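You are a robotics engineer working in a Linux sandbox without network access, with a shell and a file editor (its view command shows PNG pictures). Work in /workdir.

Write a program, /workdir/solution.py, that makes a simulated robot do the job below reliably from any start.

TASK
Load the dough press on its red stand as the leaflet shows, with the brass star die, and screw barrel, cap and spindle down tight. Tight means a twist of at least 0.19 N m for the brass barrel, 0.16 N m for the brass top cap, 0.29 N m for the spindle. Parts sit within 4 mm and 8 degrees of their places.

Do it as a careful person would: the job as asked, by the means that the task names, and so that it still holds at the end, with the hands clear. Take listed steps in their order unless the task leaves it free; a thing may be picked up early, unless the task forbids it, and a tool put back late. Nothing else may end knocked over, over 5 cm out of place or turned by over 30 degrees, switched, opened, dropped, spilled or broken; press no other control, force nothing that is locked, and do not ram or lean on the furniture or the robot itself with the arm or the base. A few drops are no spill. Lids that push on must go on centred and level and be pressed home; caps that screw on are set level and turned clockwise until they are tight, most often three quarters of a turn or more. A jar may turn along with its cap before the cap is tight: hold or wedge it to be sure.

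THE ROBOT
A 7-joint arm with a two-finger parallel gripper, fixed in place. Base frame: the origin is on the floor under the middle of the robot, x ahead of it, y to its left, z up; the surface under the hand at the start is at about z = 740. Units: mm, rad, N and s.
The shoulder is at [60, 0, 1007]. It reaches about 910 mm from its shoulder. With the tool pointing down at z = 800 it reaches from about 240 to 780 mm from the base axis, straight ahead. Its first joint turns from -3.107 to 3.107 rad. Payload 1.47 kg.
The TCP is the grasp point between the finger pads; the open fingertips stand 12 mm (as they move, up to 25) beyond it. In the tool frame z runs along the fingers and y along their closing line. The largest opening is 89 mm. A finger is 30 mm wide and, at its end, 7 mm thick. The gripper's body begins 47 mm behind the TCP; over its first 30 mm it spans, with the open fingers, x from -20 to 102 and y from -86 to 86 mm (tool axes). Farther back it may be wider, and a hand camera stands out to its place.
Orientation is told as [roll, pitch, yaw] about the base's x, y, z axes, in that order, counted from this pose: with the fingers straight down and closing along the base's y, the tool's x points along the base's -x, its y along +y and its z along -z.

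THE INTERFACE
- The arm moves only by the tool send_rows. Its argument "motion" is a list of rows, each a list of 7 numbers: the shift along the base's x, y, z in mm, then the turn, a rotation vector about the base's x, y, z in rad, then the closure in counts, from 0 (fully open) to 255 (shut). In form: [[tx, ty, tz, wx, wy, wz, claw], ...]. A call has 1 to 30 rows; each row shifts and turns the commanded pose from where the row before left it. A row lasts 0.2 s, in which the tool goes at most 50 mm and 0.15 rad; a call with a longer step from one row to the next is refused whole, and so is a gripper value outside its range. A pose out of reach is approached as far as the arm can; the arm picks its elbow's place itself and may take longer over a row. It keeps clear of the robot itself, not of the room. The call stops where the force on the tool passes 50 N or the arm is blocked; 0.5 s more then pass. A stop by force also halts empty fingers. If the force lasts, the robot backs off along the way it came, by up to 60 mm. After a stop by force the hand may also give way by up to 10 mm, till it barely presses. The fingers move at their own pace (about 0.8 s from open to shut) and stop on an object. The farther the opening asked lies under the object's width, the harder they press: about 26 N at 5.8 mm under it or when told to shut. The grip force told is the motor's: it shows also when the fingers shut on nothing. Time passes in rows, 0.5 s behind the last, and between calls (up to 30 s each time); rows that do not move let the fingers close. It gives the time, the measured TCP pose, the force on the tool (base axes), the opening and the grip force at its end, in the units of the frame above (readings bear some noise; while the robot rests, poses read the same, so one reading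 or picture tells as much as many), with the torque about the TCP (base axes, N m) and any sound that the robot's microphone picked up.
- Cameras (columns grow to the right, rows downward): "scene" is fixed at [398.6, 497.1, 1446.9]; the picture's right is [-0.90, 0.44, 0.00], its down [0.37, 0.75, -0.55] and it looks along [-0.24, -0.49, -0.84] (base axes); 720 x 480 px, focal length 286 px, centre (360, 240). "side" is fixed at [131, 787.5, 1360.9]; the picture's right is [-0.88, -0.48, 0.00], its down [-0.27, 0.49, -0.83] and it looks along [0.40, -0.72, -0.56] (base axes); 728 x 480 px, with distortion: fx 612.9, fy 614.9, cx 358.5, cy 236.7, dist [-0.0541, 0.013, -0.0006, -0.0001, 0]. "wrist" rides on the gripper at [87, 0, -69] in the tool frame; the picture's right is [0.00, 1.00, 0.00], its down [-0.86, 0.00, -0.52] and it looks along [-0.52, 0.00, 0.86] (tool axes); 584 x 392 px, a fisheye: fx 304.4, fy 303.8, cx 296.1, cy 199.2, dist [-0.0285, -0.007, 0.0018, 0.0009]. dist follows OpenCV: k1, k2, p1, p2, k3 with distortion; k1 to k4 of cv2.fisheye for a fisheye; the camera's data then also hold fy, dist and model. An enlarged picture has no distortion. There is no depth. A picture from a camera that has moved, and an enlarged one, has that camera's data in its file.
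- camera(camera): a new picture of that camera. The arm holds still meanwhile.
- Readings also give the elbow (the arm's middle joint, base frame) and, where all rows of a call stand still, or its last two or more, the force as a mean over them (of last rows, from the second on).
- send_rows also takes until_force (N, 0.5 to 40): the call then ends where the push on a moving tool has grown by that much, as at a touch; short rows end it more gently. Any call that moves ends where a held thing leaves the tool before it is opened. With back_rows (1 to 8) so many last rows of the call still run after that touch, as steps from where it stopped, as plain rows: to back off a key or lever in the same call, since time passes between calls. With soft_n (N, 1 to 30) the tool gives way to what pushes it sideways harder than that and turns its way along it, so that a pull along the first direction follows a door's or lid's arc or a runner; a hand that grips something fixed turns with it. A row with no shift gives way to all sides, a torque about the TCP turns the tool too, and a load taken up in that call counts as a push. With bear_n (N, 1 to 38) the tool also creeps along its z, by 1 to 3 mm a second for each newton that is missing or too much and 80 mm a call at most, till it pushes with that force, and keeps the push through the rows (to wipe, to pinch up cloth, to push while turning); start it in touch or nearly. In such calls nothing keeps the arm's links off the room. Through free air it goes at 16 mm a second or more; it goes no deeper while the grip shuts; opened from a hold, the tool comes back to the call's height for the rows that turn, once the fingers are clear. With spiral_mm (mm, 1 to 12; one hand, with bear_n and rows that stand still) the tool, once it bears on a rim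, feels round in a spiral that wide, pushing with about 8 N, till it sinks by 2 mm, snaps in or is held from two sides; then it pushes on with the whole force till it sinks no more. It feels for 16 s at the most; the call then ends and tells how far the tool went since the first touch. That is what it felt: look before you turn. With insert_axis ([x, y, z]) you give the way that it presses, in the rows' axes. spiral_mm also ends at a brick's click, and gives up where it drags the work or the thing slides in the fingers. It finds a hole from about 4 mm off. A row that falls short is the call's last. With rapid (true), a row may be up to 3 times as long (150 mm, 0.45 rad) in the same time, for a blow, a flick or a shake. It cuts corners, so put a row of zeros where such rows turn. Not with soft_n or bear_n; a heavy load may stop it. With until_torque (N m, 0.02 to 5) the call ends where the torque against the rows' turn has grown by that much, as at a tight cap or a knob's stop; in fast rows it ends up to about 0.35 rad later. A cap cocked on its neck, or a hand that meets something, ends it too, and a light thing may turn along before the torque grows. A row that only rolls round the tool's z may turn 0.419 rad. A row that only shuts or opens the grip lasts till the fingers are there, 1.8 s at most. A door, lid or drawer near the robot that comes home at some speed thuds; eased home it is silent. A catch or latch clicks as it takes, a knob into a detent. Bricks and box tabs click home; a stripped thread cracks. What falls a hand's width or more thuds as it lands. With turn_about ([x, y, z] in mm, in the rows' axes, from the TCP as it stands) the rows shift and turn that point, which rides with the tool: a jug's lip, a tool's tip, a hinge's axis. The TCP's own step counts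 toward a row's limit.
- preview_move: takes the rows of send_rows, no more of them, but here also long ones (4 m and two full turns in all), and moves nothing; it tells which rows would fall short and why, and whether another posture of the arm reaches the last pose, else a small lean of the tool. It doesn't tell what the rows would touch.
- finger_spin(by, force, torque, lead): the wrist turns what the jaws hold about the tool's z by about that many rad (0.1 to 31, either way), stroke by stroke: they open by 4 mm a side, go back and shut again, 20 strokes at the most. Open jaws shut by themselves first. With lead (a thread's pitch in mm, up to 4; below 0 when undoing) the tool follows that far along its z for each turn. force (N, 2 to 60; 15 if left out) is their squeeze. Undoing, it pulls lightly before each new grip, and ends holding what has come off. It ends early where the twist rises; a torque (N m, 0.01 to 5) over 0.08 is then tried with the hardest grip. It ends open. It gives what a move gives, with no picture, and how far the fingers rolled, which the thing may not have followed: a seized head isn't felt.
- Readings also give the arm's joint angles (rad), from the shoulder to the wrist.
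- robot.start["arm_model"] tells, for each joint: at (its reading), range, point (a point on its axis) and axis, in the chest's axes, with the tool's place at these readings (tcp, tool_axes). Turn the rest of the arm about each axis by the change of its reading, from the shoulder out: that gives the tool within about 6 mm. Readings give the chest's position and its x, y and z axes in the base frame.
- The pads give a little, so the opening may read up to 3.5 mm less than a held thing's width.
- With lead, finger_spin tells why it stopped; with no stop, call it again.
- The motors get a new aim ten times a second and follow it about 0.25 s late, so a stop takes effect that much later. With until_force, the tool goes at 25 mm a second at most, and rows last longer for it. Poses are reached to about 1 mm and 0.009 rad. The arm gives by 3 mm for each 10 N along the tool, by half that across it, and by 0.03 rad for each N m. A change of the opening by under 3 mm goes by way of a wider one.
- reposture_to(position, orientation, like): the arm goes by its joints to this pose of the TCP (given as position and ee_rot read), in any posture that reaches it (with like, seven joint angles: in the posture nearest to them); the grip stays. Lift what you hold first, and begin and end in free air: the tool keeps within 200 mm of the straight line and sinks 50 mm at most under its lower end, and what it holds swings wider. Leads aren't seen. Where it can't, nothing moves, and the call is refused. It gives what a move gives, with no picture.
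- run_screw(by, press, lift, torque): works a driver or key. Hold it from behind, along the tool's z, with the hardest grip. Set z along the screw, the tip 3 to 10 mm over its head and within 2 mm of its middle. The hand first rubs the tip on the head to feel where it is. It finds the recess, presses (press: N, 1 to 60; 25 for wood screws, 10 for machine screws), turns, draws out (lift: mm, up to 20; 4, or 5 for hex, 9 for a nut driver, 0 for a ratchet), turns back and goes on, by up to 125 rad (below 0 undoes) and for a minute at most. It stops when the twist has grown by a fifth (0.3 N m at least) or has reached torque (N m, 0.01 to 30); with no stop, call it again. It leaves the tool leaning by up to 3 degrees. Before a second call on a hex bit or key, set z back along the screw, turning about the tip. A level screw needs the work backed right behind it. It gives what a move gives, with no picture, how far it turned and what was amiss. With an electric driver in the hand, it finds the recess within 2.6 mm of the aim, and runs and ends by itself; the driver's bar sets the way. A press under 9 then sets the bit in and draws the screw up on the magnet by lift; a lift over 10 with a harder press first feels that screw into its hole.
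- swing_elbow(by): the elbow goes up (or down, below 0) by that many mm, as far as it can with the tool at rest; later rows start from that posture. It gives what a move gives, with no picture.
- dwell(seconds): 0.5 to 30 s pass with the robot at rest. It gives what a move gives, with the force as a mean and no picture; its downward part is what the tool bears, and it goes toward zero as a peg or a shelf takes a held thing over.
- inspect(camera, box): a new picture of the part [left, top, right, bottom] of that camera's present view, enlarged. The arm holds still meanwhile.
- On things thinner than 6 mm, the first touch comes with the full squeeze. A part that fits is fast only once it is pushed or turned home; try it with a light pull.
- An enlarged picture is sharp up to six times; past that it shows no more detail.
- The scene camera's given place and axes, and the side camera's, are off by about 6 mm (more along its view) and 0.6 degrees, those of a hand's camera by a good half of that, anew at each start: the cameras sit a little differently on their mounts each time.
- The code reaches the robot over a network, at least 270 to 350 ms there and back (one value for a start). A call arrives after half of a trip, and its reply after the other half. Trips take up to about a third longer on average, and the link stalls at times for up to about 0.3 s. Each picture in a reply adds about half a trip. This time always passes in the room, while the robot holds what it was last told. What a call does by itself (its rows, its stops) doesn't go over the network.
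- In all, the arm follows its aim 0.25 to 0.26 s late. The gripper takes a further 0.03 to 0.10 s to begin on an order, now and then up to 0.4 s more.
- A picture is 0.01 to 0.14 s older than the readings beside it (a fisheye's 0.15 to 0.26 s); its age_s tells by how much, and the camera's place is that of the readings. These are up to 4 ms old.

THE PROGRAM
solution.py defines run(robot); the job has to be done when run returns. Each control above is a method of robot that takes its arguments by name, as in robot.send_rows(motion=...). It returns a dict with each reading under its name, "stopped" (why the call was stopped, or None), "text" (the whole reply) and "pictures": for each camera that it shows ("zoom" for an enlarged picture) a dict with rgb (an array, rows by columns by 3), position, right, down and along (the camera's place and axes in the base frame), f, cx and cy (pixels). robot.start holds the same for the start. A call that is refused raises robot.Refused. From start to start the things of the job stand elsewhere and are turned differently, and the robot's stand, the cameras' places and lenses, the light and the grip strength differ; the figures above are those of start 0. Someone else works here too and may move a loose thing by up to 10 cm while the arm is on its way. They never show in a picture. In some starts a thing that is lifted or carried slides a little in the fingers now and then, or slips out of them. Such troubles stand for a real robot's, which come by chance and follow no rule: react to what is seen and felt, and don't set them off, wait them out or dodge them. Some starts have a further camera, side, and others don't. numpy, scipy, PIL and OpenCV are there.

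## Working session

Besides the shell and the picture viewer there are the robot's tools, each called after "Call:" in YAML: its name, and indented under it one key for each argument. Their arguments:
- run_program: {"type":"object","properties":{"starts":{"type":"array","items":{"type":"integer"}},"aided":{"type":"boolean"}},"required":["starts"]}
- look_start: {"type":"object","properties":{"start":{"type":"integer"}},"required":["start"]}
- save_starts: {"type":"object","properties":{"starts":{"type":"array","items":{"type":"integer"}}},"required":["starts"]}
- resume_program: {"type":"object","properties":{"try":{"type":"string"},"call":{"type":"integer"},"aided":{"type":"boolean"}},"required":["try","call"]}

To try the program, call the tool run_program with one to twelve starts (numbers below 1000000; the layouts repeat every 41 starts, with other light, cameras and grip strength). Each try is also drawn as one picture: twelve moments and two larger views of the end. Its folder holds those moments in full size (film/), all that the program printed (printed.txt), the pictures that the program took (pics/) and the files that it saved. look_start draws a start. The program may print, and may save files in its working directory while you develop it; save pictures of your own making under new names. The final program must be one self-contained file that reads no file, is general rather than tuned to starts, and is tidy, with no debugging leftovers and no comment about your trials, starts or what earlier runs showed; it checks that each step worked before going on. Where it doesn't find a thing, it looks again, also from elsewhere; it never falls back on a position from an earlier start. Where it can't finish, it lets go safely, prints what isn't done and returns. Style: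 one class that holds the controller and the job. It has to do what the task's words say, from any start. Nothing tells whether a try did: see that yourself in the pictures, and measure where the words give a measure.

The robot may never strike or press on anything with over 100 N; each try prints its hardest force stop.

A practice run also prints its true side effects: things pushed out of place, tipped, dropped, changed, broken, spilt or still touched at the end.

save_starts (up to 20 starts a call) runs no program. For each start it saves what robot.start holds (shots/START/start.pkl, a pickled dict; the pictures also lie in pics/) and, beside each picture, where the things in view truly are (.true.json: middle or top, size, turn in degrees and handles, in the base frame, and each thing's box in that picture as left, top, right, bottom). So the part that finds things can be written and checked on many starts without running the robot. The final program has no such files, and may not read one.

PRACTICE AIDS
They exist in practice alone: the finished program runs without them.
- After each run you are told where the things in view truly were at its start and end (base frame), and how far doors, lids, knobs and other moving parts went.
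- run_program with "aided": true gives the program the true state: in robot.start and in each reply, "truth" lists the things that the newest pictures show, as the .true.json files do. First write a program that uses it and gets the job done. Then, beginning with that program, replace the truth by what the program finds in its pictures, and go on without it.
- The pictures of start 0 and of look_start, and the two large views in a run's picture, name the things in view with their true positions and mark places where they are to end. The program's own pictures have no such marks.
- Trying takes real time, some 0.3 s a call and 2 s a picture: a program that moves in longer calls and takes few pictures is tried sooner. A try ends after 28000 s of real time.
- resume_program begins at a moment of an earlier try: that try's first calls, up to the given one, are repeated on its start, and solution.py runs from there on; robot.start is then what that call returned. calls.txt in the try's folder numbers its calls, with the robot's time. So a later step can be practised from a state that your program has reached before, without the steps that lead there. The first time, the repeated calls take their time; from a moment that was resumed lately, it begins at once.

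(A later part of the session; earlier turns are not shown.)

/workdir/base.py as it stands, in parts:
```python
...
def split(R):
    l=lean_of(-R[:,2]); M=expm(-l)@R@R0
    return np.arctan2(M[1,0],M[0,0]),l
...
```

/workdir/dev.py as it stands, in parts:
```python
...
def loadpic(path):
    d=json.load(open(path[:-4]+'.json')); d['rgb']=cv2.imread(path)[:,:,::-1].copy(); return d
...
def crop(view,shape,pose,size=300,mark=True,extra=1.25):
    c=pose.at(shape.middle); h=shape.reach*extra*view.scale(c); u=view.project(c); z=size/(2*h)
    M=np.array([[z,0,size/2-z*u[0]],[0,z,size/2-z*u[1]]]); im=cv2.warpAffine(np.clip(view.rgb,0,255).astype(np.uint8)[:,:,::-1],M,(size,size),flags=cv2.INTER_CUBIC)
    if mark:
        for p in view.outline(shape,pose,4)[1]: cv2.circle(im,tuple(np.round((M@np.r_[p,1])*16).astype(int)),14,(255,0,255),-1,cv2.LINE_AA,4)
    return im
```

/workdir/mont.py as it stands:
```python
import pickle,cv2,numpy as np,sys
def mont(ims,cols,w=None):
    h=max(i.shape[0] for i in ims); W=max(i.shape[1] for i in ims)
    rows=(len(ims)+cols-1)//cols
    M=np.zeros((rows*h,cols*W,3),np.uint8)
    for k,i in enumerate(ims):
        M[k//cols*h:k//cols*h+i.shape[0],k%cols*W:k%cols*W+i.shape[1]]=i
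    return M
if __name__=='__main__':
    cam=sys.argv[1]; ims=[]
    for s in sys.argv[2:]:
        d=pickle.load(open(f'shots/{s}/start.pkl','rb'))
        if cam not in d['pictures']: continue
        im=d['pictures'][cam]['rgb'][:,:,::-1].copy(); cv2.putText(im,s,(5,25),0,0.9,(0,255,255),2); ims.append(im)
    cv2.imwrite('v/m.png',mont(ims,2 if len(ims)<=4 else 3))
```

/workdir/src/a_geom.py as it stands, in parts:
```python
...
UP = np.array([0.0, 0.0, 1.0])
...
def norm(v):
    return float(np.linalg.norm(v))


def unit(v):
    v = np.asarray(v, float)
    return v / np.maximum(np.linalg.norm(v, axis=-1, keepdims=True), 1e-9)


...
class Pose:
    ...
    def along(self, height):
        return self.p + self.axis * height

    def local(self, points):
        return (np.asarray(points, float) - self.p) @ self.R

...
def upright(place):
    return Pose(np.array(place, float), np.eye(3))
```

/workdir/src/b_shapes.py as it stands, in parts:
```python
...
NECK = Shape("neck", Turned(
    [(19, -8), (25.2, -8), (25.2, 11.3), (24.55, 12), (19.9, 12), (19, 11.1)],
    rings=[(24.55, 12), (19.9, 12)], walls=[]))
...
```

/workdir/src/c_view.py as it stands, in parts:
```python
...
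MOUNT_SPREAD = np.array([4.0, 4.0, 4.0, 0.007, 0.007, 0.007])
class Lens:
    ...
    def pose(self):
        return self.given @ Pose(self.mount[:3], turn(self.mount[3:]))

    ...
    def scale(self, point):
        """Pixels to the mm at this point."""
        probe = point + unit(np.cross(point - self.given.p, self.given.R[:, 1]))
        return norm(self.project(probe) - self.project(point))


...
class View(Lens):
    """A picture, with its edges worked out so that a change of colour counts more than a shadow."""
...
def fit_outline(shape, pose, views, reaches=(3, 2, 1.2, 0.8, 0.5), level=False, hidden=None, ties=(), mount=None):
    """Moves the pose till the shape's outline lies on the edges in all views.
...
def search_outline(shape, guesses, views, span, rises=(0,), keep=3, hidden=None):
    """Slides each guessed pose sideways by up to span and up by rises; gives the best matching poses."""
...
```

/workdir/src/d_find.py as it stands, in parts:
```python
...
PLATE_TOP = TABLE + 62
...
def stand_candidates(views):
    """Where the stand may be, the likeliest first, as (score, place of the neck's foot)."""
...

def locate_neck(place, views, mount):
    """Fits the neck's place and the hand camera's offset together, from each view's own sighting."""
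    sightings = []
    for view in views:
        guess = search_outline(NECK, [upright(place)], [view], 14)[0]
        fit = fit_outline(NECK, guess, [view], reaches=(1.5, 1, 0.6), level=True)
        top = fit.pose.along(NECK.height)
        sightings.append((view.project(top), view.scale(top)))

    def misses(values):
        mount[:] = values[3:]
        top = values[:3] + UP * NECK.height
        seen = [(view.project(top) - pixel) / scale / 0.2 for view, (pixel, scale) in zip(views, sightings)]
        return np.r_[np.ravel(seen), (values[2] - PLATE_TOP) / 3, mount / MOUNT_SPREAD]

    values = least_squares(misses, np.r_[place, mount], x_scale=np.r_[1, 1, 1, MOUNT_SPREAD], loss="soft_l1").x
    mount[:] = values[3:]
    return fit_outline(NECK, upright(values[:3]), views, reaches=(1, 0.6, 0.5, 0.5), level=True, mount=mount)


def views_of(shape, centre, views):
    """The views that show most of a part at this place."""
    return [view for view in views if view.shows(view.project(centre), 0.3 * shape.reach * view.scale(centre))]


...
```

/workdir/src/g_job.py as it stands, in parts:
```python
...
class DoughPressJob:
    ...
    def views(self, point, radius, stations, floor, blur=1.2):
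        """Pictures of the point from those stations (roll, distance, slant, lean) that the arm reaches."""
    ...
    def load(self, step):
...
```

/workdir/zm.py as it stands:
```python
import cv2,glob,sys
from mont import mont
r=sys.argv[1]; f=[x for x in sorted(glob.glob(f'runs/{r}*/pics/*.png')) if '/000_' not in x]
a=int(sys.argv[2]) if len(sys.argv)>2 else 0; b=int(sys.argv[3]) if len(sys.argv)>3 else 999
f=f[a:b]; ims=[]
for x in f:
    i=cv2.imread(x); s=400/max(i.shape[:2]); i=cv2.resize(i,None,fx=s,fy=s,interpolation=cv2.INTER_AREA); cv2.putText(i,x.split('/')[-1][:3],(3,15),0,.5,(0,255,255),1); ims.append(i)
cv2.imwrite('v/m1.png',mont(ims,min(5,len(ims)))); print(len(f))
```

```bash
cd /workdir; ./lg.sh 027
```

```text
=== /workdir/runs/027_start10
neck [520.44 220.25 802.17] 0.9967567324638367 [-1.44 -3.85  4.34  0.    0.01 -0.01]
spin 18.78
pregrasp [-23.7 39.5 22.5 t0/0] 0.31 [-44.3 38.5 -0.3 t0/0] 0.90
MISHAP the white piston isn't where it was 409.5
examine white piston [-44.3 38.5 -0.3 t0/0] [-24.3 22.2 2.1 t93/0] sup 0.21 col 0.25
grasp hold 1.85 lean 0.35 open 55 via 0 crowd 1.0 risk 0.46 [403.73   0.5    1.5 ]
spin 19.234
thread 4.5 rise 0.0 [-2.46, -0.24, -7.24] [ -1.4    0.17 104.12]
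  wind 1.36 12 12 12 03 16 16 15 17 22 20 19 20 25 21 24 25 24 60 S0.56
LOADED spindle 941.4 cpu 70 wall 657
=== /workdir/runs/027_start13
neck [520.35 320.37 801.55] 0.9674791097640991 [ 0.71 -0.32  3.83 -0.   -0.   -0.  ]
examine brass barrel [-0.5 0.6 -0.7 t11/11] [3.7 1.0 -2.0 t8/11] sup 0.57 col 0.92
grasp hold 1.57 lean 0.39 open 64 via None crowd 0.0 risk 0.00 [635.68   0.79  -0.09]
pregrasp [3.4 1.2 -0.7 t8/11] 1.00 [3.5 1.0 -1.5 t8/11] 0.81
held tied 0.63 2.0 slid 0.62 0.2 -0.8 level 0.53 -> [-0.01  0.36  0.7 ] 2.0 [2.5 1.7 -2.3 t2/6]
set on short 8.9 [-0.17  0.08 20.06] True [1.1, -0.7, -2.7] 48.8
spiral short -1.0 [ 0.31  0.71 10.11] stopped in row 2: it sank and bears again, or is held from two sides; the commanded pose is now the measured one
spin 19.216
pregrasp [-74.0 19.3 -3.8 t0/0] 0.01 [-72.3 21.6 -1.1 t0/0] 0.97
MISHAP the dough roll isn't where it was 353.4
examine dough roll [-72.3 21.7 -1.1 t0/0] [-84.3 12.3 3.3 t93/0] sup 0.02 col 0.00
set on short 8.8 [-0.37  0.58 92.74] True [-0.4, 0.4, 0.0] 16.0
spiral short -9.2 [-0.53 -0.49 74.74] stopped in row 2: it sank and bears again, or is held from two sides; the commanded pose is now the measured one
held tied 0.94 0.6 level 0.94 -> [-0.05  0.38  3.17] 0.0 [0.7 0.1 -0.0 t0/0]
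spin 18.692
thread 4.5 rise 0.0 [1.14, -2.22, -4.86] [ -0.85  -0.69 104.  ]
  wind 0.93 11 13 19 20 16 19 18 23 21 30 28 30 36 36 38 40 41 S0.37 42 S0.38 44 S0.39 48 S0.42
LOADED spindle 905.6 cpu 64 wall 666
=== /workdir/runs/027_start19
neck [ 381.55 -495.19  802.04] 0.9684582948684692 [-2.07 -0.85  1.56 -0.01 -0.   -0.01]
spin 19.059
pregrasp [-58.2 19.4 -3.2 t0/0] 0.07 [-59.3 17.4 0.1 t0/0] 0.85
MISHAP the white piston isn't where it was 410.0
examine white piston [-59.3 17.4 0.1 t0/0] [-77.8 20.8 6.6 t89/0] sup 0.24 col 0.00
on press white piston [ 0.91  0.71 -1.31] tilt 2.5 sup 0.97 col 0.98 [0.5 0.5 -1.8 t2/0]
grasp hold 1.32 lean 0.08 open 64.6 via None crowd 0.3 risk 0.00 [616.85   1.13   2.46]
spin 18.692
grasp hold 1.05 lean 0.35 open 78 via None crowd 0.0 risk 0.00 [620.31   0.85  -0.61]
thread 4.5 rise 0.0 [7.67, -7.27, -4.38] [  0.76  -0.3  104.17]
  wind 0.83 13 14 17 17 19 19 21 21 22 30 31 31 30 34 33 39 39 42 S0.35 43 S0.41
LOADED spindle 886.2 cpu 65 wall 634
=== /workdir/runs/027_start20
neck [519.77 219.91 802.45] 0.9901968240737915 [-1.73  0.07 -1.3  -0.    0.   -0.01]
spin 19.234
set on short 9.6 [ 0.5  -0.87 93.32] True [-1.6, 0.7, -0.1] 16.1
spiral short -9.7 [ 0.02 -0.4  74.03] stopped in row 2: it sank and bears again, or is held from two sides; the commanded pose is now the measured one
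spin 18.954
thread 4.5 rise 0.0 [1.94, 3.58, -4.31] [  0.42   0.39 103.37]
  wind 0.74 11 13 16 14 15 20 20 21 22 26 31 32 29 33 38 39 34 37 47 S0.38 48 S0.42
LOADED spindle 825.9 cpu 54 wall 604
=== /workdir/runs/027_start24
neck [565.21 310.66 802.34] 0.9988638162612915 [0.16 0.41 1.29 0.01 0.   0.  ]
spin 19.338
grasp hold 1.05 lean 0.35 open 52 via None crowd 0.0 risk 0.00 [629.5    0.78  -0.2 ]
STOP stopped in row 13: the held thing left the tool; the commanded pose is now the measured one 352.6 [606.6, 310.8, 973.8] [-0.2, -0.3, 2.7]
MISHAP the dough roll slipped out 352.6
examine dough roll [-38.0 -25.2 67.3 t0/90] [-48.9 -45.8 46.6 t97/90] sup 0.35 col 0.00
MISHAP the fingers can't get at the dough roll 390.5
MISHAP the fingers can't get at the dough roll 414.5
MISHAP the fingers can't get at the dough roll 439.5
MISHAP the fingers can't get at the dough roll 462.2
MISHAP the fingers can't get at the dough roll 484.6
MISHAP the fingers can't get at the dough roll 507.3
MISHAP the fingers can't get at the dough roll 528.8
MISHAP the fingers can't get at the dough roll 550.0
MISHAP the fingers can't get at the dough roll 572.2
MISHAP the fingers can't get at the dough roll 594.0
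MISHAP the fingers can't get at the dough roll 615.4
=== /workdir/runs/027_start26
neck [494.88 452.22 801.69] 0.6223194003105164 [-3.34 -0.41 13.74  0.   -0.    0.  ]
on press brass star die [1.37 0.13 1.1 ] tilt 3.2 sup 0.84 col 0.98 [0.2 -0.7 0.8 t3/0]
examine brass barrel [1.1 0.2 -0.1 t1/0] [0.2 0.3 2.1 t0/0] sup 0.46 col 0.95
examine brass barrel [1.2 0.1 -0.6 t0/0] [-0.2 0.2 1.9 t0/0] sup 0.47 col 0.96
examine brass barrel [1.1 0.6 -0.5 t1/0] [0.1 -0.8 2.0 t0/0] sup 0.50 col 0.96
pregrasp [-0.2 -0.1 1.9 t0/0] 0.64 [0.1 -0.3 1.9 t0/0] 0.52
held tied 0.49 0.4 slid 0.60 2.5 0.6 level 0.43 -> [-0.15 -0.12  0.41] 0.4 [-0.6 -0.6 1.7 t0/0]
on press brass barrel [ 0.54  0.04 13.65] tilt 0.5 sup 0.60 col 0.85 [0.4 -0.7 3.8 t1/0]
on press brass barrel [ 0.7  -0.31 14.03] tilt 0.5 sup 0.62 col 0.87 [0.6 -1.1 4.2 t0/0]
examine brass barrel [-0.5 -0.6 1.5 t0/0] [0.5 -1.3 2.4 t0/0] sup 0.52 col 0.92
pregrasp [-1.0 -1.7 -0.9 t0/0] 0.60 [0.4 -1.3 2.3 t0/0] 0.50
MISHAP the brass barrel didn't come up 373.7
on press brass barrel [ 0.46 -0.11 13.53] tilt 0.6 sup 0.61 col 0.84 [0.3 -0.9 3.7 t1/0]
on press brass barrel [ 0.7  -0.19 13.74] tilt 0.4 sup 0.64 col 0.87 [0.6 -1.0 3.9 t0/0]
examine brass barrel [-0.6 -1.3 2.2 t0/0] [0.5 -1.3 2.2 t0/0] sup 0.52 col 0.91
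pregrasp [-0.5 -1.2 0.2 t0/0] 0.61 [0.4 -1.0 2.3 t0/0] 0.48
MISHAP the brass barrel didn't come up 428.3
on press brass barrel [ 0.31  0.01 13.79] tilt 0.5 sup 0.63 col 0.85 [0.2 -0.8 4.0 t0/0]
on press brass barrel [ 0.65 -0.23 13.64] tilt 0.3 sup 0.65 col 0.87 [0.5 -1.0 3.8 t0/0]
examine brass barrel [-0.2 -0.7 3.4 t0/0] [0.5 -1.1 2.1 t0/0] sup 0.52 col 0.91
pregrasp [-0.9 -1.9 -1.7 t0/0] 0.60 [0.4 -1.1 1.9 t0/0] 0.51
MISHAP the brass barrel didn't come up 483.5
on press brass barrel [ 0.45  0.14 13.61] tilt 0.4 sup 0.62 col 0.85 [0.3 -0.6 3.8 t0/0]
on press brass barrel [ 0.64 -0.29 13.7 ] tilt 0.3 sup 0.63 col 0.87 [0.5 -1.1 3.9 t0/0]
examine brass barrel [-1.0 -1.7 4.3 t1/0] [0.4 -1.1 2.4 t0/0] sup 0.52 col 0.91
pregrasp [-0.7 -1.3 0.1 t0/0] 0.61 [0.3 -1.0 2.4 t0/0] 0.48
MISHAP the brass barrel didn't come up 538.2
on press brass barrel [ 0.48  0.   13.65] tilt 0.5 sup 0.60 col 0.85 [0.4 -0.8 3.8 t0/0]
on press brass barrel [ 0.73 -0.24 13.8 ] tilt 0.3 sup 0.63 col 0.86 [0.6 -1.0 4.0 t0/0]
examine brass barrel [-0.6 -1.1 3.8 t0/0] [0.4 -1.1 2.0 t0/0] sup 0.52 col 0.91
pregrasp [-1.1 -1.6 -1.2 t0/0] 0.60 [0.3 -1.0 2.0 t0/0] 0.49
MISHAP the brass barrel didn't come up 592.8
on press brass barrel [ 0.45  0.14 13.61] tilt 0.6 sup 0.60 col 0.84 [0.3 -0.6 3.8 t1/0]
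on press brass barrel [ 0.54 -0.3  13.41] tilt 0.3 sup 0.65 col 0.87 [0.4 -1.1 3.6 t0/0]
examine brass barrel [-0.7 -1.4 3.1 t0/0] [0.3 -1.3 2.2 t0/0] sup 0.54 col 0.91
pregrasp [-0.6 -1.3 0.1 t0/0] 0.62 [0.2 -1.1 2.1 t0/0] 0.50
MISHAP the brass barrel didn't come up 647.5
on press brass barrel [ 0.45  0.13 13.83] tilt 0.5 sup 0.59 col 0.84 [0.3 -0.7 4.0 t1/0]
on press brass barrel [ 0.71 -0.22 13.36] tilt 0.3 sup 0.64 col 0.87 [0.6 -1.0 3.6 t0/0]
examine brass barrel [-0.6 -1.3 3.4 t0/0] [0.4 -1.2 2.1 t0/0] sup 0.53 col 0.91
pregrasp [-0.8 -1.6 -0.5 t0/0] 0.60 [0.3 -1.1 2.0 t0/0] 0.52
MISHAP the brass barrel didn't come up 702.2
on press brass barrel [ 0.61  0.13 13.61] tilt 0.5 sup 0.61 col 0.85 [0.5 -0.7 3.8 t0/0]
on press brass barrel [ 0.62 -0.22 13.75] tilt 0.3 sup 0.63 col 0.86 [0.5 -1.0 3.9 t0/0]
examine brass barrel [-0.7 -1.3 2.6 t0/0] [0.4 -1.4 2.2 t0/0] sup 0.54 col 0.92
pregrasp [-0.9 -1.6 -0.7 t0/0] 0.60 [0.3 -1.3 2.1 t0/0] 0.52
MISHAP the brass barrel didn't come up 756.4
on press brass barrel [ 0.57  0.15 13.62] tilt 0.4 sup 0.62 col 0.85 [0.4 -0.6 3.8 t0/0]
on press brass barrel [ 0.67 -0.33 13.78] tilt 0.4 sup 0.64 col 0.87 [0.5 -1.1 4.0 t0/0]
examine brass barrel [-0.9 -1.4 3.2 t0/0] [0.6 -1.4 2.2 t0/0] sup 0.51 col 0.91
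pregrasp [-0.5 -1.5 -0.0 t0/0] 0.62 [0.4 -1.3 2.1 t0/0] 0.50
MISHAP the brass barrel didn't come up 811.2
on press brass barrel [ 0.63  0.12 13.57] tilt 0.5 sup 0.62 col 0.84 [0.5 -0.7 3.8 t0/0]
on press brass barrel [ 0.84 -0.14 13.55] tilt 0.2 sup 0.65 col 0.87 [0.7 -0.9 3.7 t0/0]
examine brass barrel [-0.8 -1.6 3.7 t0/0] [0.5 -1.3 2.4 t0/0] sup 0.52 col 0.91
pregrasp [-0.7 -1.4 -0.1 t0/0] 0.64 [0.4 -1.2 2.4 t0/0] 0.48
MISHAP the brass barrel didn't come up 866.2
on press brass barrel [ 0.35 -0.2  13.57] tilt 0.3 sup 0.61 col 0.85 [0.2 -1.0 3.8 t0/0]
on press brass barrel [ 0.64 -0.18 13.68] tilt 0.3 sup 0.65 col 0.87 [0.5 -1.0 3.9 t0/0]
examine brass barrel [-0.8 -1.3 3.3 t0/0] [0.6 -1.4 2.4 t0/0] sup 0.51 col 0.92
pregrasp [-0.5 -1.2 0.3 t0/0] 0.62 [0.5 -1.2 2.3 t0/0] 0.50
MISHAP the brass barrel didn't come up 921.3
=== /workdir/runs/027_start7
neck [519.61 320.12 802.44] 0.9828951954841614 [-1.15  0.58 -3.27 -0.    0.   -0.  ]
grasp hold 0.00 lean 0.40 open 61 via None crowd 0.3 risk 0.23 [621.49   1.49  -2.46]
grasp hold 1.25 lean 0.18 open 64 via None crowd 0.0 risk 0.00 [638.62   1.11   0.09]
spin 18.762
MISHAP the brass top cap didn't come up 462.2
examine brass top cap [0.4 1.1 19.4 t0/0] [-0.2 -1.4 4.0 t0/0] sup 0.61 col 0.98
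pregrasp [0.0 0.4 1.7 t0/0] 0.82 [-0.1 -1.0 3.2 t0/0] 0.62
STOP stopped in row 22: the held thing left the tool; the commanded pose is now the measured one 498.2 [519.3, 318.7, 940.0] [-0.2, -0.5, 0.0]
MISHAP the brass top cap slipped out 498.2
on press brass top cap [ 2.39  3.72 -4.94] tilt 7.2 sup 0.28 col 0.27 [67.0 108.8 140.5 t7/176]
on press brass top cap [ 3.4   3.99 -1.57] tilt 6.1 sup 0.23 col 0.32 [68.0 109.1 143.9 t6/176]
examine brass top cap [63.7 103.2 154.1 t0/176] [73.1 102.2 148.1 t14/176] sup 0.25 col 0.26
grasp hold 6.48 lean 1.04 open 71.6 via 1.57 crowd 0.0 risk 0.00 [416.64   1.19  -2.73]
STOP stopped in row 11: the arm was blocked (forearm on something outside); the commanded pose is now the measured one 564.3 [465.2, 184.0, 828.0] [-0.5, -0.5, -0.5]
MISHAP the arm didn't get there (stopped in row 11: the arm was blocked (forearm on something outside); the commanded pose is now the measured one) 564.3
examine brass top cap [-0.4 0.2 0.1 t175/176] [-1.0 0.3 8.3 t4/176] sup 0.70 col 0.97
pregrasp [-1.3 -0.1 8.8 t4/176] 0.66 [-1.1 0.1 8.7 t4/176] 0.67
held tied 0.58 1.1 slid 0.59 1.1 -0.3 level 0.60 -> [-0.46  0.24 -0.09] 0.1 [-1.3 -0.1 8.6 t0/178]
set on short 9.3 [ -1.42   0.08 101.84] True [0.0, -0.6, 0.4] 56.9
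spiral short 9.7 [  1.86  -3.3  102.24] None
held tied 0.57 1.1 slid 0.57 1.0 0.9 level 0.54 -> [ 0.69  0.08 -0.27] 0.1 [-0.5 -0.1 9.0 t0/179]
set on short 10.2 [  1.12   0.   102.71] True [0.7, 0.6, -0.2] 56.9
spiral short 9.9 [  1.87  -3.39 102.41] None
held tied 0.59 1.0 slid 0.59 0.9 0.3 level 0.59 -> [ 0.54  0.31 -0.17] 0.0 [-0.2 -0.8 9.5 t0/179]
set on short 10.2 [  0.66  -0.01 102.67] True [-0.6, -0.2, 0.3] 56.8
spiral short 10.2 [  0.71  -3.97 102.67] None
held tied 0.57 0.7 slid 0.59 0.8 -1.0 level 0.59 -> [-0.57 -0.35  0.23] 0.0 [-0.4 -0.7 8.9 t0/179]
grasp hold 6.48 lean 1.02 open 71.6 via 1.57 crowd 0.0 risk 0.00 [361.02   1.1   -2.72]
STOP stopped in row 9: the arm was blocked (forearm on something outside); the commanded pose is now the measured one 720.3 [392.6, 230.9, 828.2] [0.5, -1.0, -0.7]
MISHAP the arm didn't get there (stopped in row 9: the arm was blocked (forearm on something outside); the commanded pose is now the measured one) 720.3
grasp hold 6.48 lean 1.02 open 71.6 via 1.57 crowd 0.0 risk 0.00 [360.18   1.1   -2.72]
STOP stopped in row 24: the arm was blocked (forearm on something outside); the commanded pose is now the measured one 744.2 [394.3, 224.3, 831.3] [-0.6, 0.1, 0.0]
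MISHAP the arm didn't get there (stopped in row 24: the arm was blocked (forearm on something outside); the commanded pose is now the measured one) 744.2
grasp hold 6.48 lean 1.02 open 71.6 via 1.57 crowd 0.0 risk 0.00 [331.5    1.03  -2.72]
STOP stopped in row 22: the arm was blocked (forearm on something outside); the commanded pose is now the measured one 769.8 [390.1, 221.8, 832.5] [0.3, -0.3, -0.1]
MISHAP the arm didn't get there (stopped in row 22: the arm was blocked (forearm on something outside); the commanded pose is now the measured one) 769.8
grasp hold 6.48 lean 1.02 open 71.6 via 1.57 crowd 0.0 risk 0.00 [359.78   1.1   -2.73]
STOP stopped in row 23: the arm was blocked (forearm on something outside); the commanded pose is now the measured one 794.5 [394.8, 222.4, 832.8] [0.1, 0.3, 0.9]
MISHAP the arm didn't get there (stopped in row 23: the arm was blocked (forearm on something outside); the commanded pose is now the measured one) 794.5
grasp hold 6.48 lean 1.02 open 71.6 via 1.57 crowd 0.0 risk 0.00 [361.8   1.1  -2.7]
STOP stopped in row 22: the arm was blocked (forearm on something outside); the commanded pose is now the measured one 819.8 [392.9, 225.5, 832.5] [0.7, 0.1, 0.7]
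MISHAP the arm didn't get there (stopped in row 22: the arm was blocked (forearm on something outside); the commanded pose is now the measured one) 819.8
grasp hold 6.48 lean 1.03 open 71.6 via 1.57 crowd 0.0 risk 0.00 [360.3    1.1   -2.73]
STOP stopped in row 23: the arm was blocked (forearm on something outside); the commanded pose is now the measured one 845.5 [394.9, 224.4, 833.8] [-0.2, 0.2, 0.4]
MISHAP the arm didn't get there (stopped in row 23: the arm was blocked (forearm on something outside); the commanded pose is now the measured one) 845.5
grasp hold 6.48 lean 1.02 open 71.6 via 1.57 crowd 0.0 risk 0.00 [331.44   1.03  -2.72]
STOP stopped in row 22: the arm was blocked (forearm on something outside); the commanded pose is now the measured one 870.1 [387.5, 223.8, 829.7] [0.4, 0.8, -0.4]
MISHAP the arm didn't get there (stopped in row 22: the arm was blocked (forearm on something outside); the commanded pose is now the measured one) 870.1
grasp hold 6.48 lean 1.02 open 71.6 via 1.57 crowd 0.0 risk 0.00 [360.17   1.1   -2.73]
STOP stopped in row 23: the arm was blocked (forearm on something outside); the commanded pose is now the measured one 896.0 [394.1, 223.0, 833.1] [0.1, -1.3, -0.7]
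MISHAP the arm didn't get there (stopped in row 23: the arm was blocked (forearm on something outside); the commanded pose is now the measured one) 896.0
=== /workdir/runs/027_start9
neck [519.63 319.34 802.81] 0.9738541841506958 [-4.64  1.85 -4.97  0.   -0.   -0.01]
grasp hold 1.25 lean 0.35 open 64 via None crowd 0.0 risk 0.00 [632.19   0.82  -0.03]
held tied 0.64 0.1 slid 0.76 0.7 -1.8 level 0.65 -> [-0.86  0.43  1.04] 0.0 [-0.7 -0.4 -0.4 t0/1]
set on short -1.8 [-0.02  0.39  9.45] True [-1.0, 0.4, -3.0] 49.3
spin 19.216
pregrasp [-13.4 -59.3 5.8 t0/0] 0.00 [-15.9 -62.4 0.6 t0/0] 0.90
MISHAP the dough roll isn't where it was 340.4
examine dough roll [-15.9 -62.4 0.6 t0/0] [-13.4 -46.7 -6.2 t88/0] sup 0.12 col 0.00
spin 18.762
thread 4.5 rise 0.0 [7.01, 5.56, -3.2] [  0.87   0.75 103.72]
  wind 0.91 12 15 14 14 18 21 21 23 27 26 29 32 33 40 41 S0.35 45 S0.37 41 S0.38 41 S0.38 45 S0.42
LOADED spindle 882.3 cpu 64 wall 658
```

```bash
cd /workdir && grep -B5 -A8 "didn't come up" runs/027_start7/log.txt | cut -c1-200; ls runs/027_start7/film; python zm.py 027_start26 0 7; cp v/m1.png v/m2.png
```

```text
LOADED white piston 430.5 cpu 50 wall 347
examine brass top cap [0.8 -0.0 0.9 t2/0] [0.3 -0.1 0.4 t0/0] sup 0.97 col 0.99
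grasp hold 0.00 lean 0.00 open 71.6 via None crowd 0.0 risk 0.05 [261.91   0.39  -1.4 ]
pregrasp [0.4 -0.3 1.1 t0/0] 0.99 [0.3 -0.3 0.8 t0/0] 0.97
gripped 57.3 [ 0.76 -0.   -1.64] [0.4, -0.1, 0.4] [ 1.46 -0.97 -1.65  2.6  -1.29  1.03 -0.52]
MISHAP the brass top cap didn't come up 462.2
examine brass top cap [0.4 1.1 19.4 t0/0] [-0.2 -1.4 4.0 t0/0] sup 0.61 col 0.98
grasp hold 0.00 lean 0.00 open 71.6 via None crowd 0.0 risk 0.07 [263.67   0.41  -1.29]
pregrasp [0.0 0.4 1.7 t0/0] 0.82 [-0.1 -1.0 3.2 t0/0] 0.62
gripped 57.3 [ 0.13  0.54 -0.1 ] [0.5, 0.2, -0.1] [ 1.46 -0.85 -1.65  2.61 -1.21  0.93 -0.45]
STOP stopped in row 22: the held thing left the tool; the commanded pose is now the measured one 498.2 [519.3, 318.7, 940.0] [-0.2, -0.5, 0.0]
MISHAP the brass top cap slipped out 498.2
on press brass top cap [ 2.39  3.72 -4.94] tilt 7.2 sup 0.28 col 0.27 [67.0 108.8 140.5 t7/176]
on press brass top cap [ 3.4   3.99 -1.57] tilt 6.1 sup 0.23 col 0.32 [68.0 109.1 143.9 t6/176]
00_0s.png
01_32s.png
02_64s.png
03_120s.png
04_150s.png
05_192s.png
06_308s.png
07_387s.png
08_481s.png
09_600s.png
10_764s.png
11_900s.png
7
```

View /workdir/runs/027_start7/film.png

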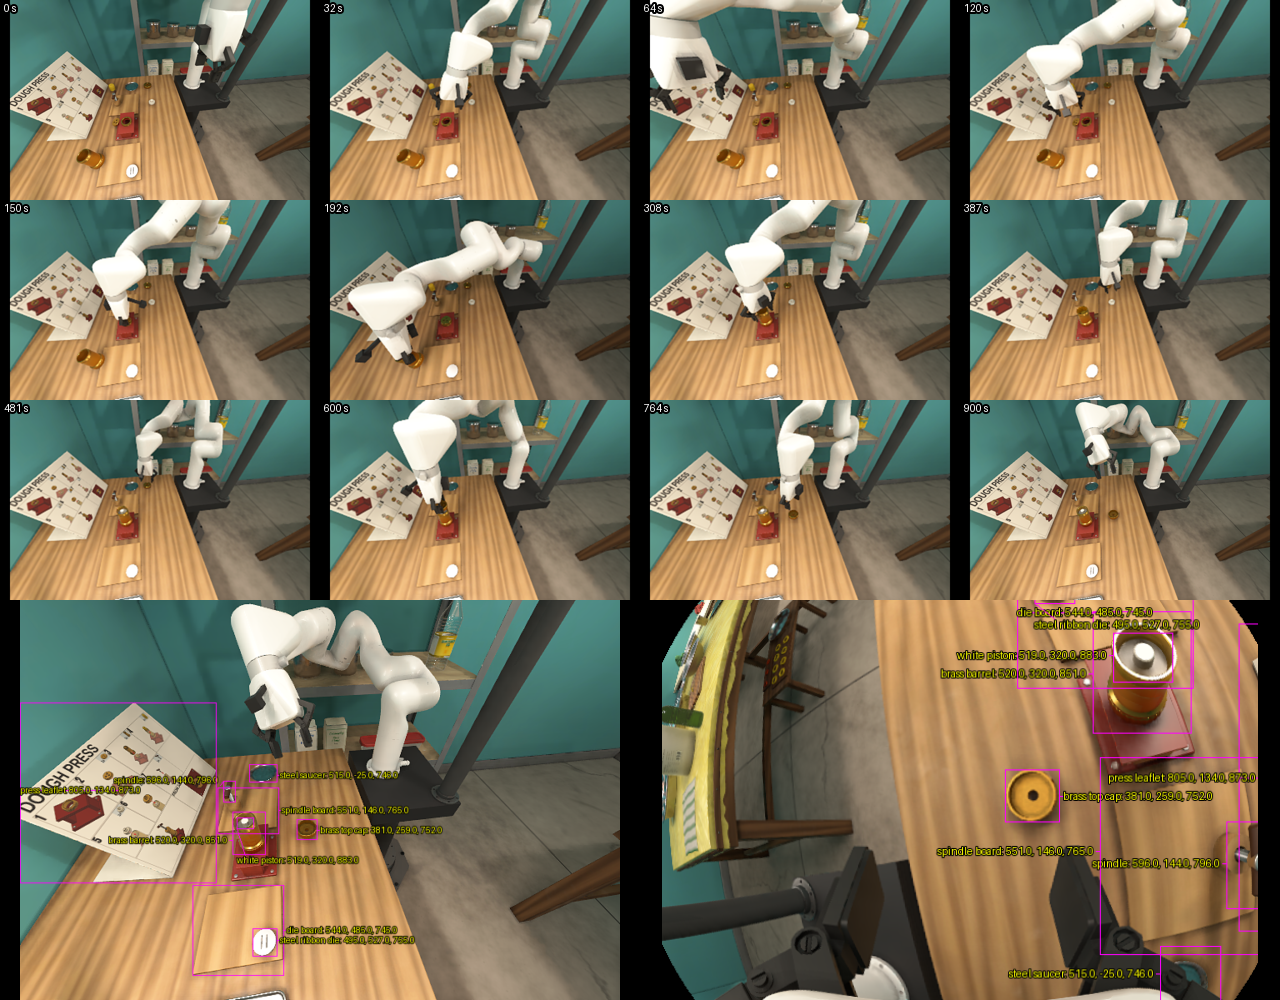

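View /workdir/v/m2.png

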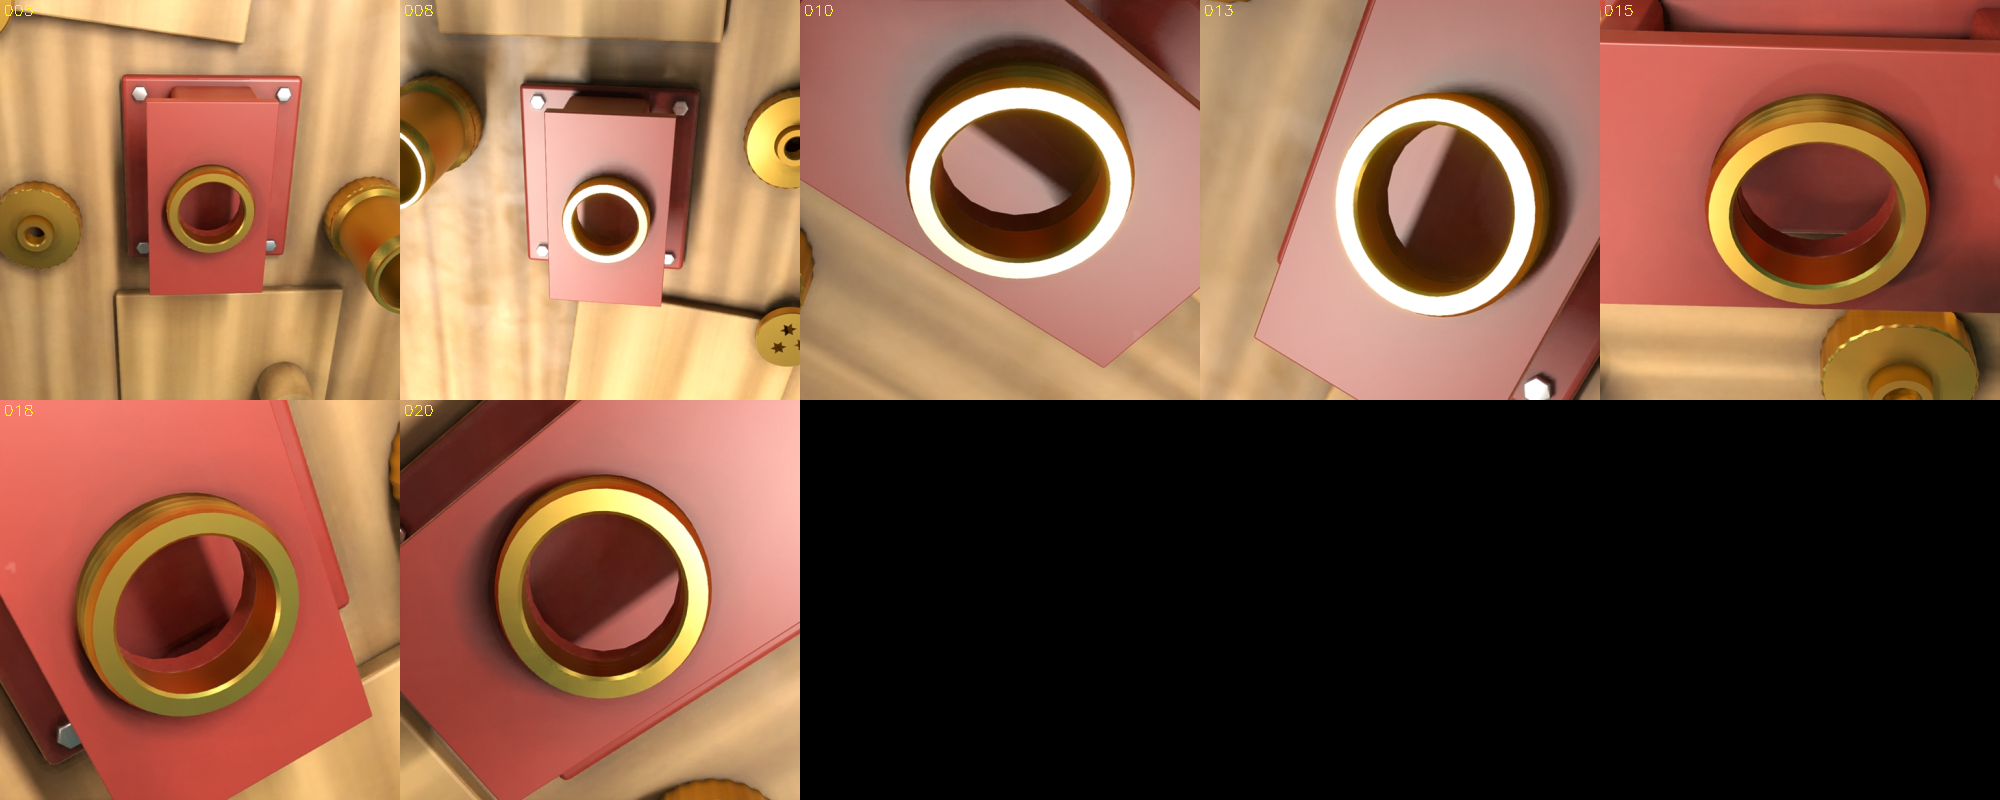

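```bash
cd /workdir && cat > t4.py <<'EOF'
from dev import *
cal=pickle.load(open('v/cal.pkl','rb')); print(cal[26])
fs=sorted(glob.glob('runs/027_start26/pics/*_zoom.png'))[:7]
mount=np.zeros(6); views=[View(loadpic(f),mount) for f in fs]
place=stand_candidates(views[:2])[0][1]; print(place)
ims=[]
for v in views:
    g=search_outline(NECK,[upright(place)],[v],14)[0]
    fit=fit_outline(NECK,g,[v],reaches=(1.5,1,.6),level=True); print(g.p-place,fit.pose.p-place,fit.support, v.scale(place))
    ims.append(crop(v,NECK,fit.pose,260))
fit=locate_neck(place,views,mount); print(fit.pose.p,fit.support,mount)
for v in views: ims.append(crop(v,NECK,fit.pose,260))
cv2.imwrite('v/m1.png',mont(ims,7))
EOF
python t4.py
```

```text
(array([-1.74 , -1.847, 10.208, -0.004, -0.006, -0.008]), array([495.49 , 452.396, 801.684]), np.float64(0.6981317007977318))
[497. 456. 802.]
[1. 0. 0.] [-1.973  1.857  7.576] 0.8756756782531738 2.4217539285757956
[-3. -7.  0.] [ -1.287 -10.398   8.33 ] 0.5891891717910767 2.3901846348092697
[-7. -3.  0.] [-7.396 -1.015 -3.422] 0.4092266261577606 5.80535645478757
[-1. -9.  0.] [ -0.982 -10.759   7.108] 1.0 5.667375866383656
[ 0. -7.  0.] [ 3.007 -2.729  8.475] 0.6648648381233215 5.83718113146212
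[ 2. -4.  0.] [-3.021 -1.875  9.608] 1.0 5.948114243808952
[-7. -1.  0.] [-7.757 -0.834 -1.756] 0.5163530111312866 5.594916176489976
[494.88  452.22  801.691] 0.6223194003105164 [-3.336 -0.41  13.745  0.001 -0.001  0.001]
```

View /workdir/v/m1.png

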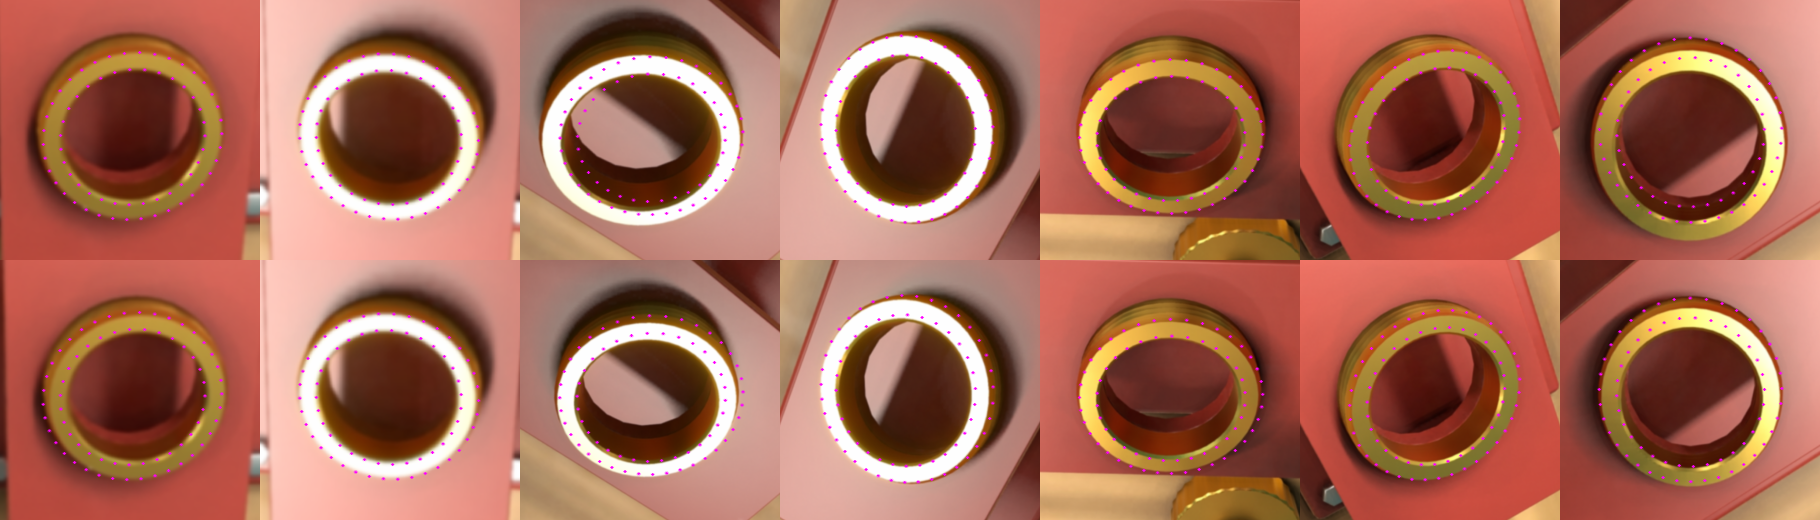

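```bash
cd /workdir && python - <<'EOF'
p='/workdir/src/d_find.py'; t=open(p).read()
a=t.index("def locate_neck("); b=t.index("def views_of(")
t=t[:a]+'''def locate_neck(place, views, mount):
    """Fits the neck's place and the hand camera's offset together, from each view's own sighting."""
    sightings = []
    for view in views:
        guesses = [upright(place + unit(place - view.pose.p) * farther) for farther in range(-18, 19, 3)]
        fits = [fit_outline(NECK, guess, [view], (1.5, 1, 0.6, 0.5), level=True)
                for guess in search_outline(NECK, guesses, [view], 18, keep=4)]
        fit = max(fits, key=lambda fit: fit.support)
        sightings.append((view.pose.local(fit.pose.along(NECK.height)), fit.support ** 4))

    def misses(values):
        mount[:] = values[3:]
        seen = []
        for view, (sighted, weight) in zip(views, sightings):
            top = view.pose.local(values[:3] + UP * NECK.height)
            seen += [*(weight * np.cross(unit(top), sighted) / 0.2), weight * (norm(top) - norm(sighted)) / 3]
        return np.r_[seen, (values[2] - PLATE_TOP) / 3, mount / MOUNT_SPREAD]

    values = least_squares(misses, np.r_[place, mount], x_scale=np.r_[1, 1, 1, MOUNT_SPREAD], loss="soft_l1").x
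    mount[:] = values[3:]
    return fit_outline(NECK, upright(values[:3]), views, (1, 0.6, 0.5, 0.5), level=True, mount=mount)


'''+t[b:]
open(p,'w').write(t)
EOF
cat > t4.py <<'EOF'
from dev import *
cal=pickle.load(open('v/cal.pkl','rb'))
ds=sorted(glob.glob('runs/01[2-5]_start*')+glob.glob('runs/02[467]_start*'))
for d in ds[int(sys.argv[1])::2]:
    s=int(d.split('start')[1])
    fs=sorted(glob.glob(d+'/pics/*_zoom.png'))[:7]
    mount=np.zeros(6); views=[View(loadpic(f),mount) for f in fs]
    c=stand_candidates(views[:2])
    if not c: print(d,'none'); continue
    t0=time.time(); fit=locate_neck(c[0][1],views,mount); print(d[5:],fit.pose.p.round(1),f'{fit.support:.2f}',mount[:3].round(1),(mount[3:]*1000).round(0),'d',(mount[:3]-cal[s][0][:3]).round(1),f'{time.time()-t0:.0f}s')
EOF
(python t4.py 0 > v/o0 & python t4.py 1 > v/o1; wait); cat v/o0 v/o1 | sort -t t -k3 -n
```

```text
012_start0 [569.6 269.6 802.8] 1.00 [-1.8  1.9 -5.5] [ 3. -1.  1.] d [-0. -0. -0.] 1s
024_start0 [569.8 269.6 801.9] 1.00 [-1.5  1.2 -4.9] [ 3. -2.  0.] d [ 0.2 -0.7  0.7] 1s
013_start1 [519.8  20.3 802.4] 0.99 [-0.7  1.1 -2.4] [-8.  1. -3.] d [-0.  0. -0.] 1s
024_start1 [519.7  20.3 802.5] 0.95 [-0.7  1.1 -2.1] [-8.  1. -2.] d [-0.  -0.   0.3] 1s
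013_start2 [ 629.1 -177.4  803.1] 1.00 [-0.7 -0.1  2.7] [ 4.  2. -6.] d [-0.  0. -0.] 1s
024_start2 [ 629.1 -177.4  803. ] 1.00 [-0.9 -0.2  2.9] [ 4.  3. -5.] d [-0.2 -0.1  0.2] 1s
026_start2 [ 629.1 -177.4  803.1] 1.00 [-0.7  0.   2.8] [ 5.  2. -6.] d [0.  0.1 0.1] 1s
013_start3 [620.1 120.5 801.6] 0.98 [-0.3 -1.5 -1.6] [ 1. -2. -0.] d [0. 0. 0.] 1s
013_start4 [519.8 119.7 802.5] 0.99 [ 1.6 -0.1  3.4] [-0. -1.  0.] d [0. 0. 0.] 2s
026_start4 [519.7 119.8 803.1] 0.99 [1.2 0.4 3.1] [ 1.  1. -0.] d [-0.4  0.5 -0.4] 1s
013_start5 [519.6 220.  802.5] 0.99 [-1.6 -0.4  0.5] [-1. -1. -5.] d [-0. -0.  0.] 1s
013_start6 [520.  219.5 803.4] 0.97 [-2.1  1.5 -1.3] [ -5.   0. -10.] d [-0. -0.  0.] 2s
013_start7 [519.6 320.  802.9] 0.98 [-0.7  0.9 -3.8] [-1. -1. -8.] d [ 0. -0.  0.] 2s
027_start7 [519.6 320.1 802.5] 0.98 [-1.1  0.6 -3.3] [-1.  0. -1.] d [-0.4 -0.3  0.5] 1s
013_start8 [519.5 320.3 802.1] 1.00 [ 2.1  1.6 -4.2] [4. 3. 2.] d [-0.  0. -0.] 1s
013_start9 [519.7 319.4 802.9] 0.96 [-4.6  1.8 -4.9] [ 1. -1. -6.] d [-0. -0.  0.] 1s
027_start9 [519.6 319.3 802.8] 0.97 [-4.6  1.8 -5. ] [ 1. -1. -5.] d [-0.   0.  -0.1] 1s
013_start10 [520.5 220.4 801.8] 1.00 [-1.4 -3.9  4.6] [ 1.  6. -3.] d [0. 0. 0.] 1s
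027_start10 [520.4 220.2 802.2] 1.00 [-1.4 -3.8  4.3] [ 1.  6. -6.] d [-0.   0.1 -0.2] 1s
013_start11 [569.9 269.7 802.3] 0.97 [ 0.9  0.3 -1.2] [ 1. -3. -4.] d [ 0.  0. -0.] 1s
013_start12 [570.  270.6 801.6] 1.00 [-0.3 -0.7  0.4] [1. 1. 3.] d [-0. -0. -0.] 1s
014_start13 [520.3 320.3 802.1] 0.97 [0.8 0.  3.3] [-4. -5. -2.] d [ 0. -0. -0.] 2s
027_start13 [520.4 320.4 801.6] 0.97 [ 0.7 -0.3  3.8] [-4. -4. -3.] d [-0.1 -0.3  0.5] 1s
014_start14 [570.  270.  803.2] 0.98 [-2.7  0.5 -1.1] [ -5.  -6. -10.] d [-0. -0. -0.] 2s
014_start15 [520.2 270.  803. ] 0.98 [ 1.6 -0.4 -5.3] [-6. -3. -4.] d [0. 0. 0.] 1s
014_start16 [570.  320.2 802.2] 1.00 [-1.5 -0.8 -1.6] [-7.  2. -2.] d [0. 0. 0.] 1s
014_start17 [519.8 320.2 802.2] 0.99 [-1.6 -0.1 -1.8] [-6. -3. -5.] d [-0.  0. -0.] 2s
014_start18 [569.7  70.1 802.5] 0.98 [-0.9  1.4  7.3] [ 1.  2. -3.] d [ 0.  0. -0.] 1s
012_start19 [ 381.6 -495.2  802. ] 1.00 [-2.3 -0.6  1.6] [-6.  0. -7.] d [ 0.  0. -0.] 1s
027_start19 [ 381.6 -495.2  801.9] 0.97 [-2.1 -1.   1.7] [-8. -1. -7.] d [ 0.3 -0.4  0.1] 1s
014_start20 [519.7 219.9 802.6] 0.99 [-1.7  0.1 -1.4] [-1.  3. -7.] d [-0. -0.  0.] 1s
027_start20 [519.8 219.9 802.5] 0.99 [-1.7  0.1 -1.3] [-1.  3. -7.] d [-0.  -0.   0.1] 1s
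014_start21 [520.2 320.2 802.2] 0.96 [0.9 0.9 1.1] [-2. -3. -3.] d [ 0.   0.2 -0.1] 2s
014_start22 [520.1 319.6 802.7] 0.98 [-1.9  2.8 -3.8] [-3.  2. -9.] d [ 0. -0.  0.] 1s
014_start23 [519.1 320.4 803. ] 0.98 [-1.1  0.   6.6] [-1. -1. -7.] d [ 0.  0. -0.] 1s
014_start24 [565.2 310.6 802.5] 1.00 [0.  0.4 1. ] [7. 4. 2.] d [-0.  0. -0.] 1s
027_start24 [565.2 310.7 802.3] 1.00 [0.2 0.4 1.3] [7. 4. 3.] d [0.1 0.  0.2] 1s
014_start25 [519.9 319.8 802.3] 1.00 [0.4 0.  1.8] [-0.  8. -6.] d [ 0. -0. -0.] 1s
015_start26 [495.5 452.4 801.7] 1.00 [-1.7 -1.9 10.2] [-4. -6. -8.] d [ 0. -0.  0.] 1s
027_start26 [495.5 452.4 801.8] 0.97 [-1.9 -2.  10.4] [-4. -5. -7.] d [-0.2 -0.1  0.2] 1s
015_start27 [569.5  70.  802.2] 0.97 [ 1.8  0.5 -5.2] [ 6.  3. -1.] d [-0. -0.  0.] 1s
015_start28 [519.2 320.2 802.4] 0.99 [-1.6 -2.5 -5.5] [-1. -1.  4.] d [ 0. -0.  0.] 1s
015_start29 [569.5 320.6 802.8] 0.98 [ 0.  -3.  -3.5] [ 2. -6. -9.] d [0. 0. 0.] 1s
015_start30 [423.8 522.6 803. ] 1.00 [-4.4 -1.6  2.2] [-8. -1. -3.] d [-0. -0.  0.] 1s
```

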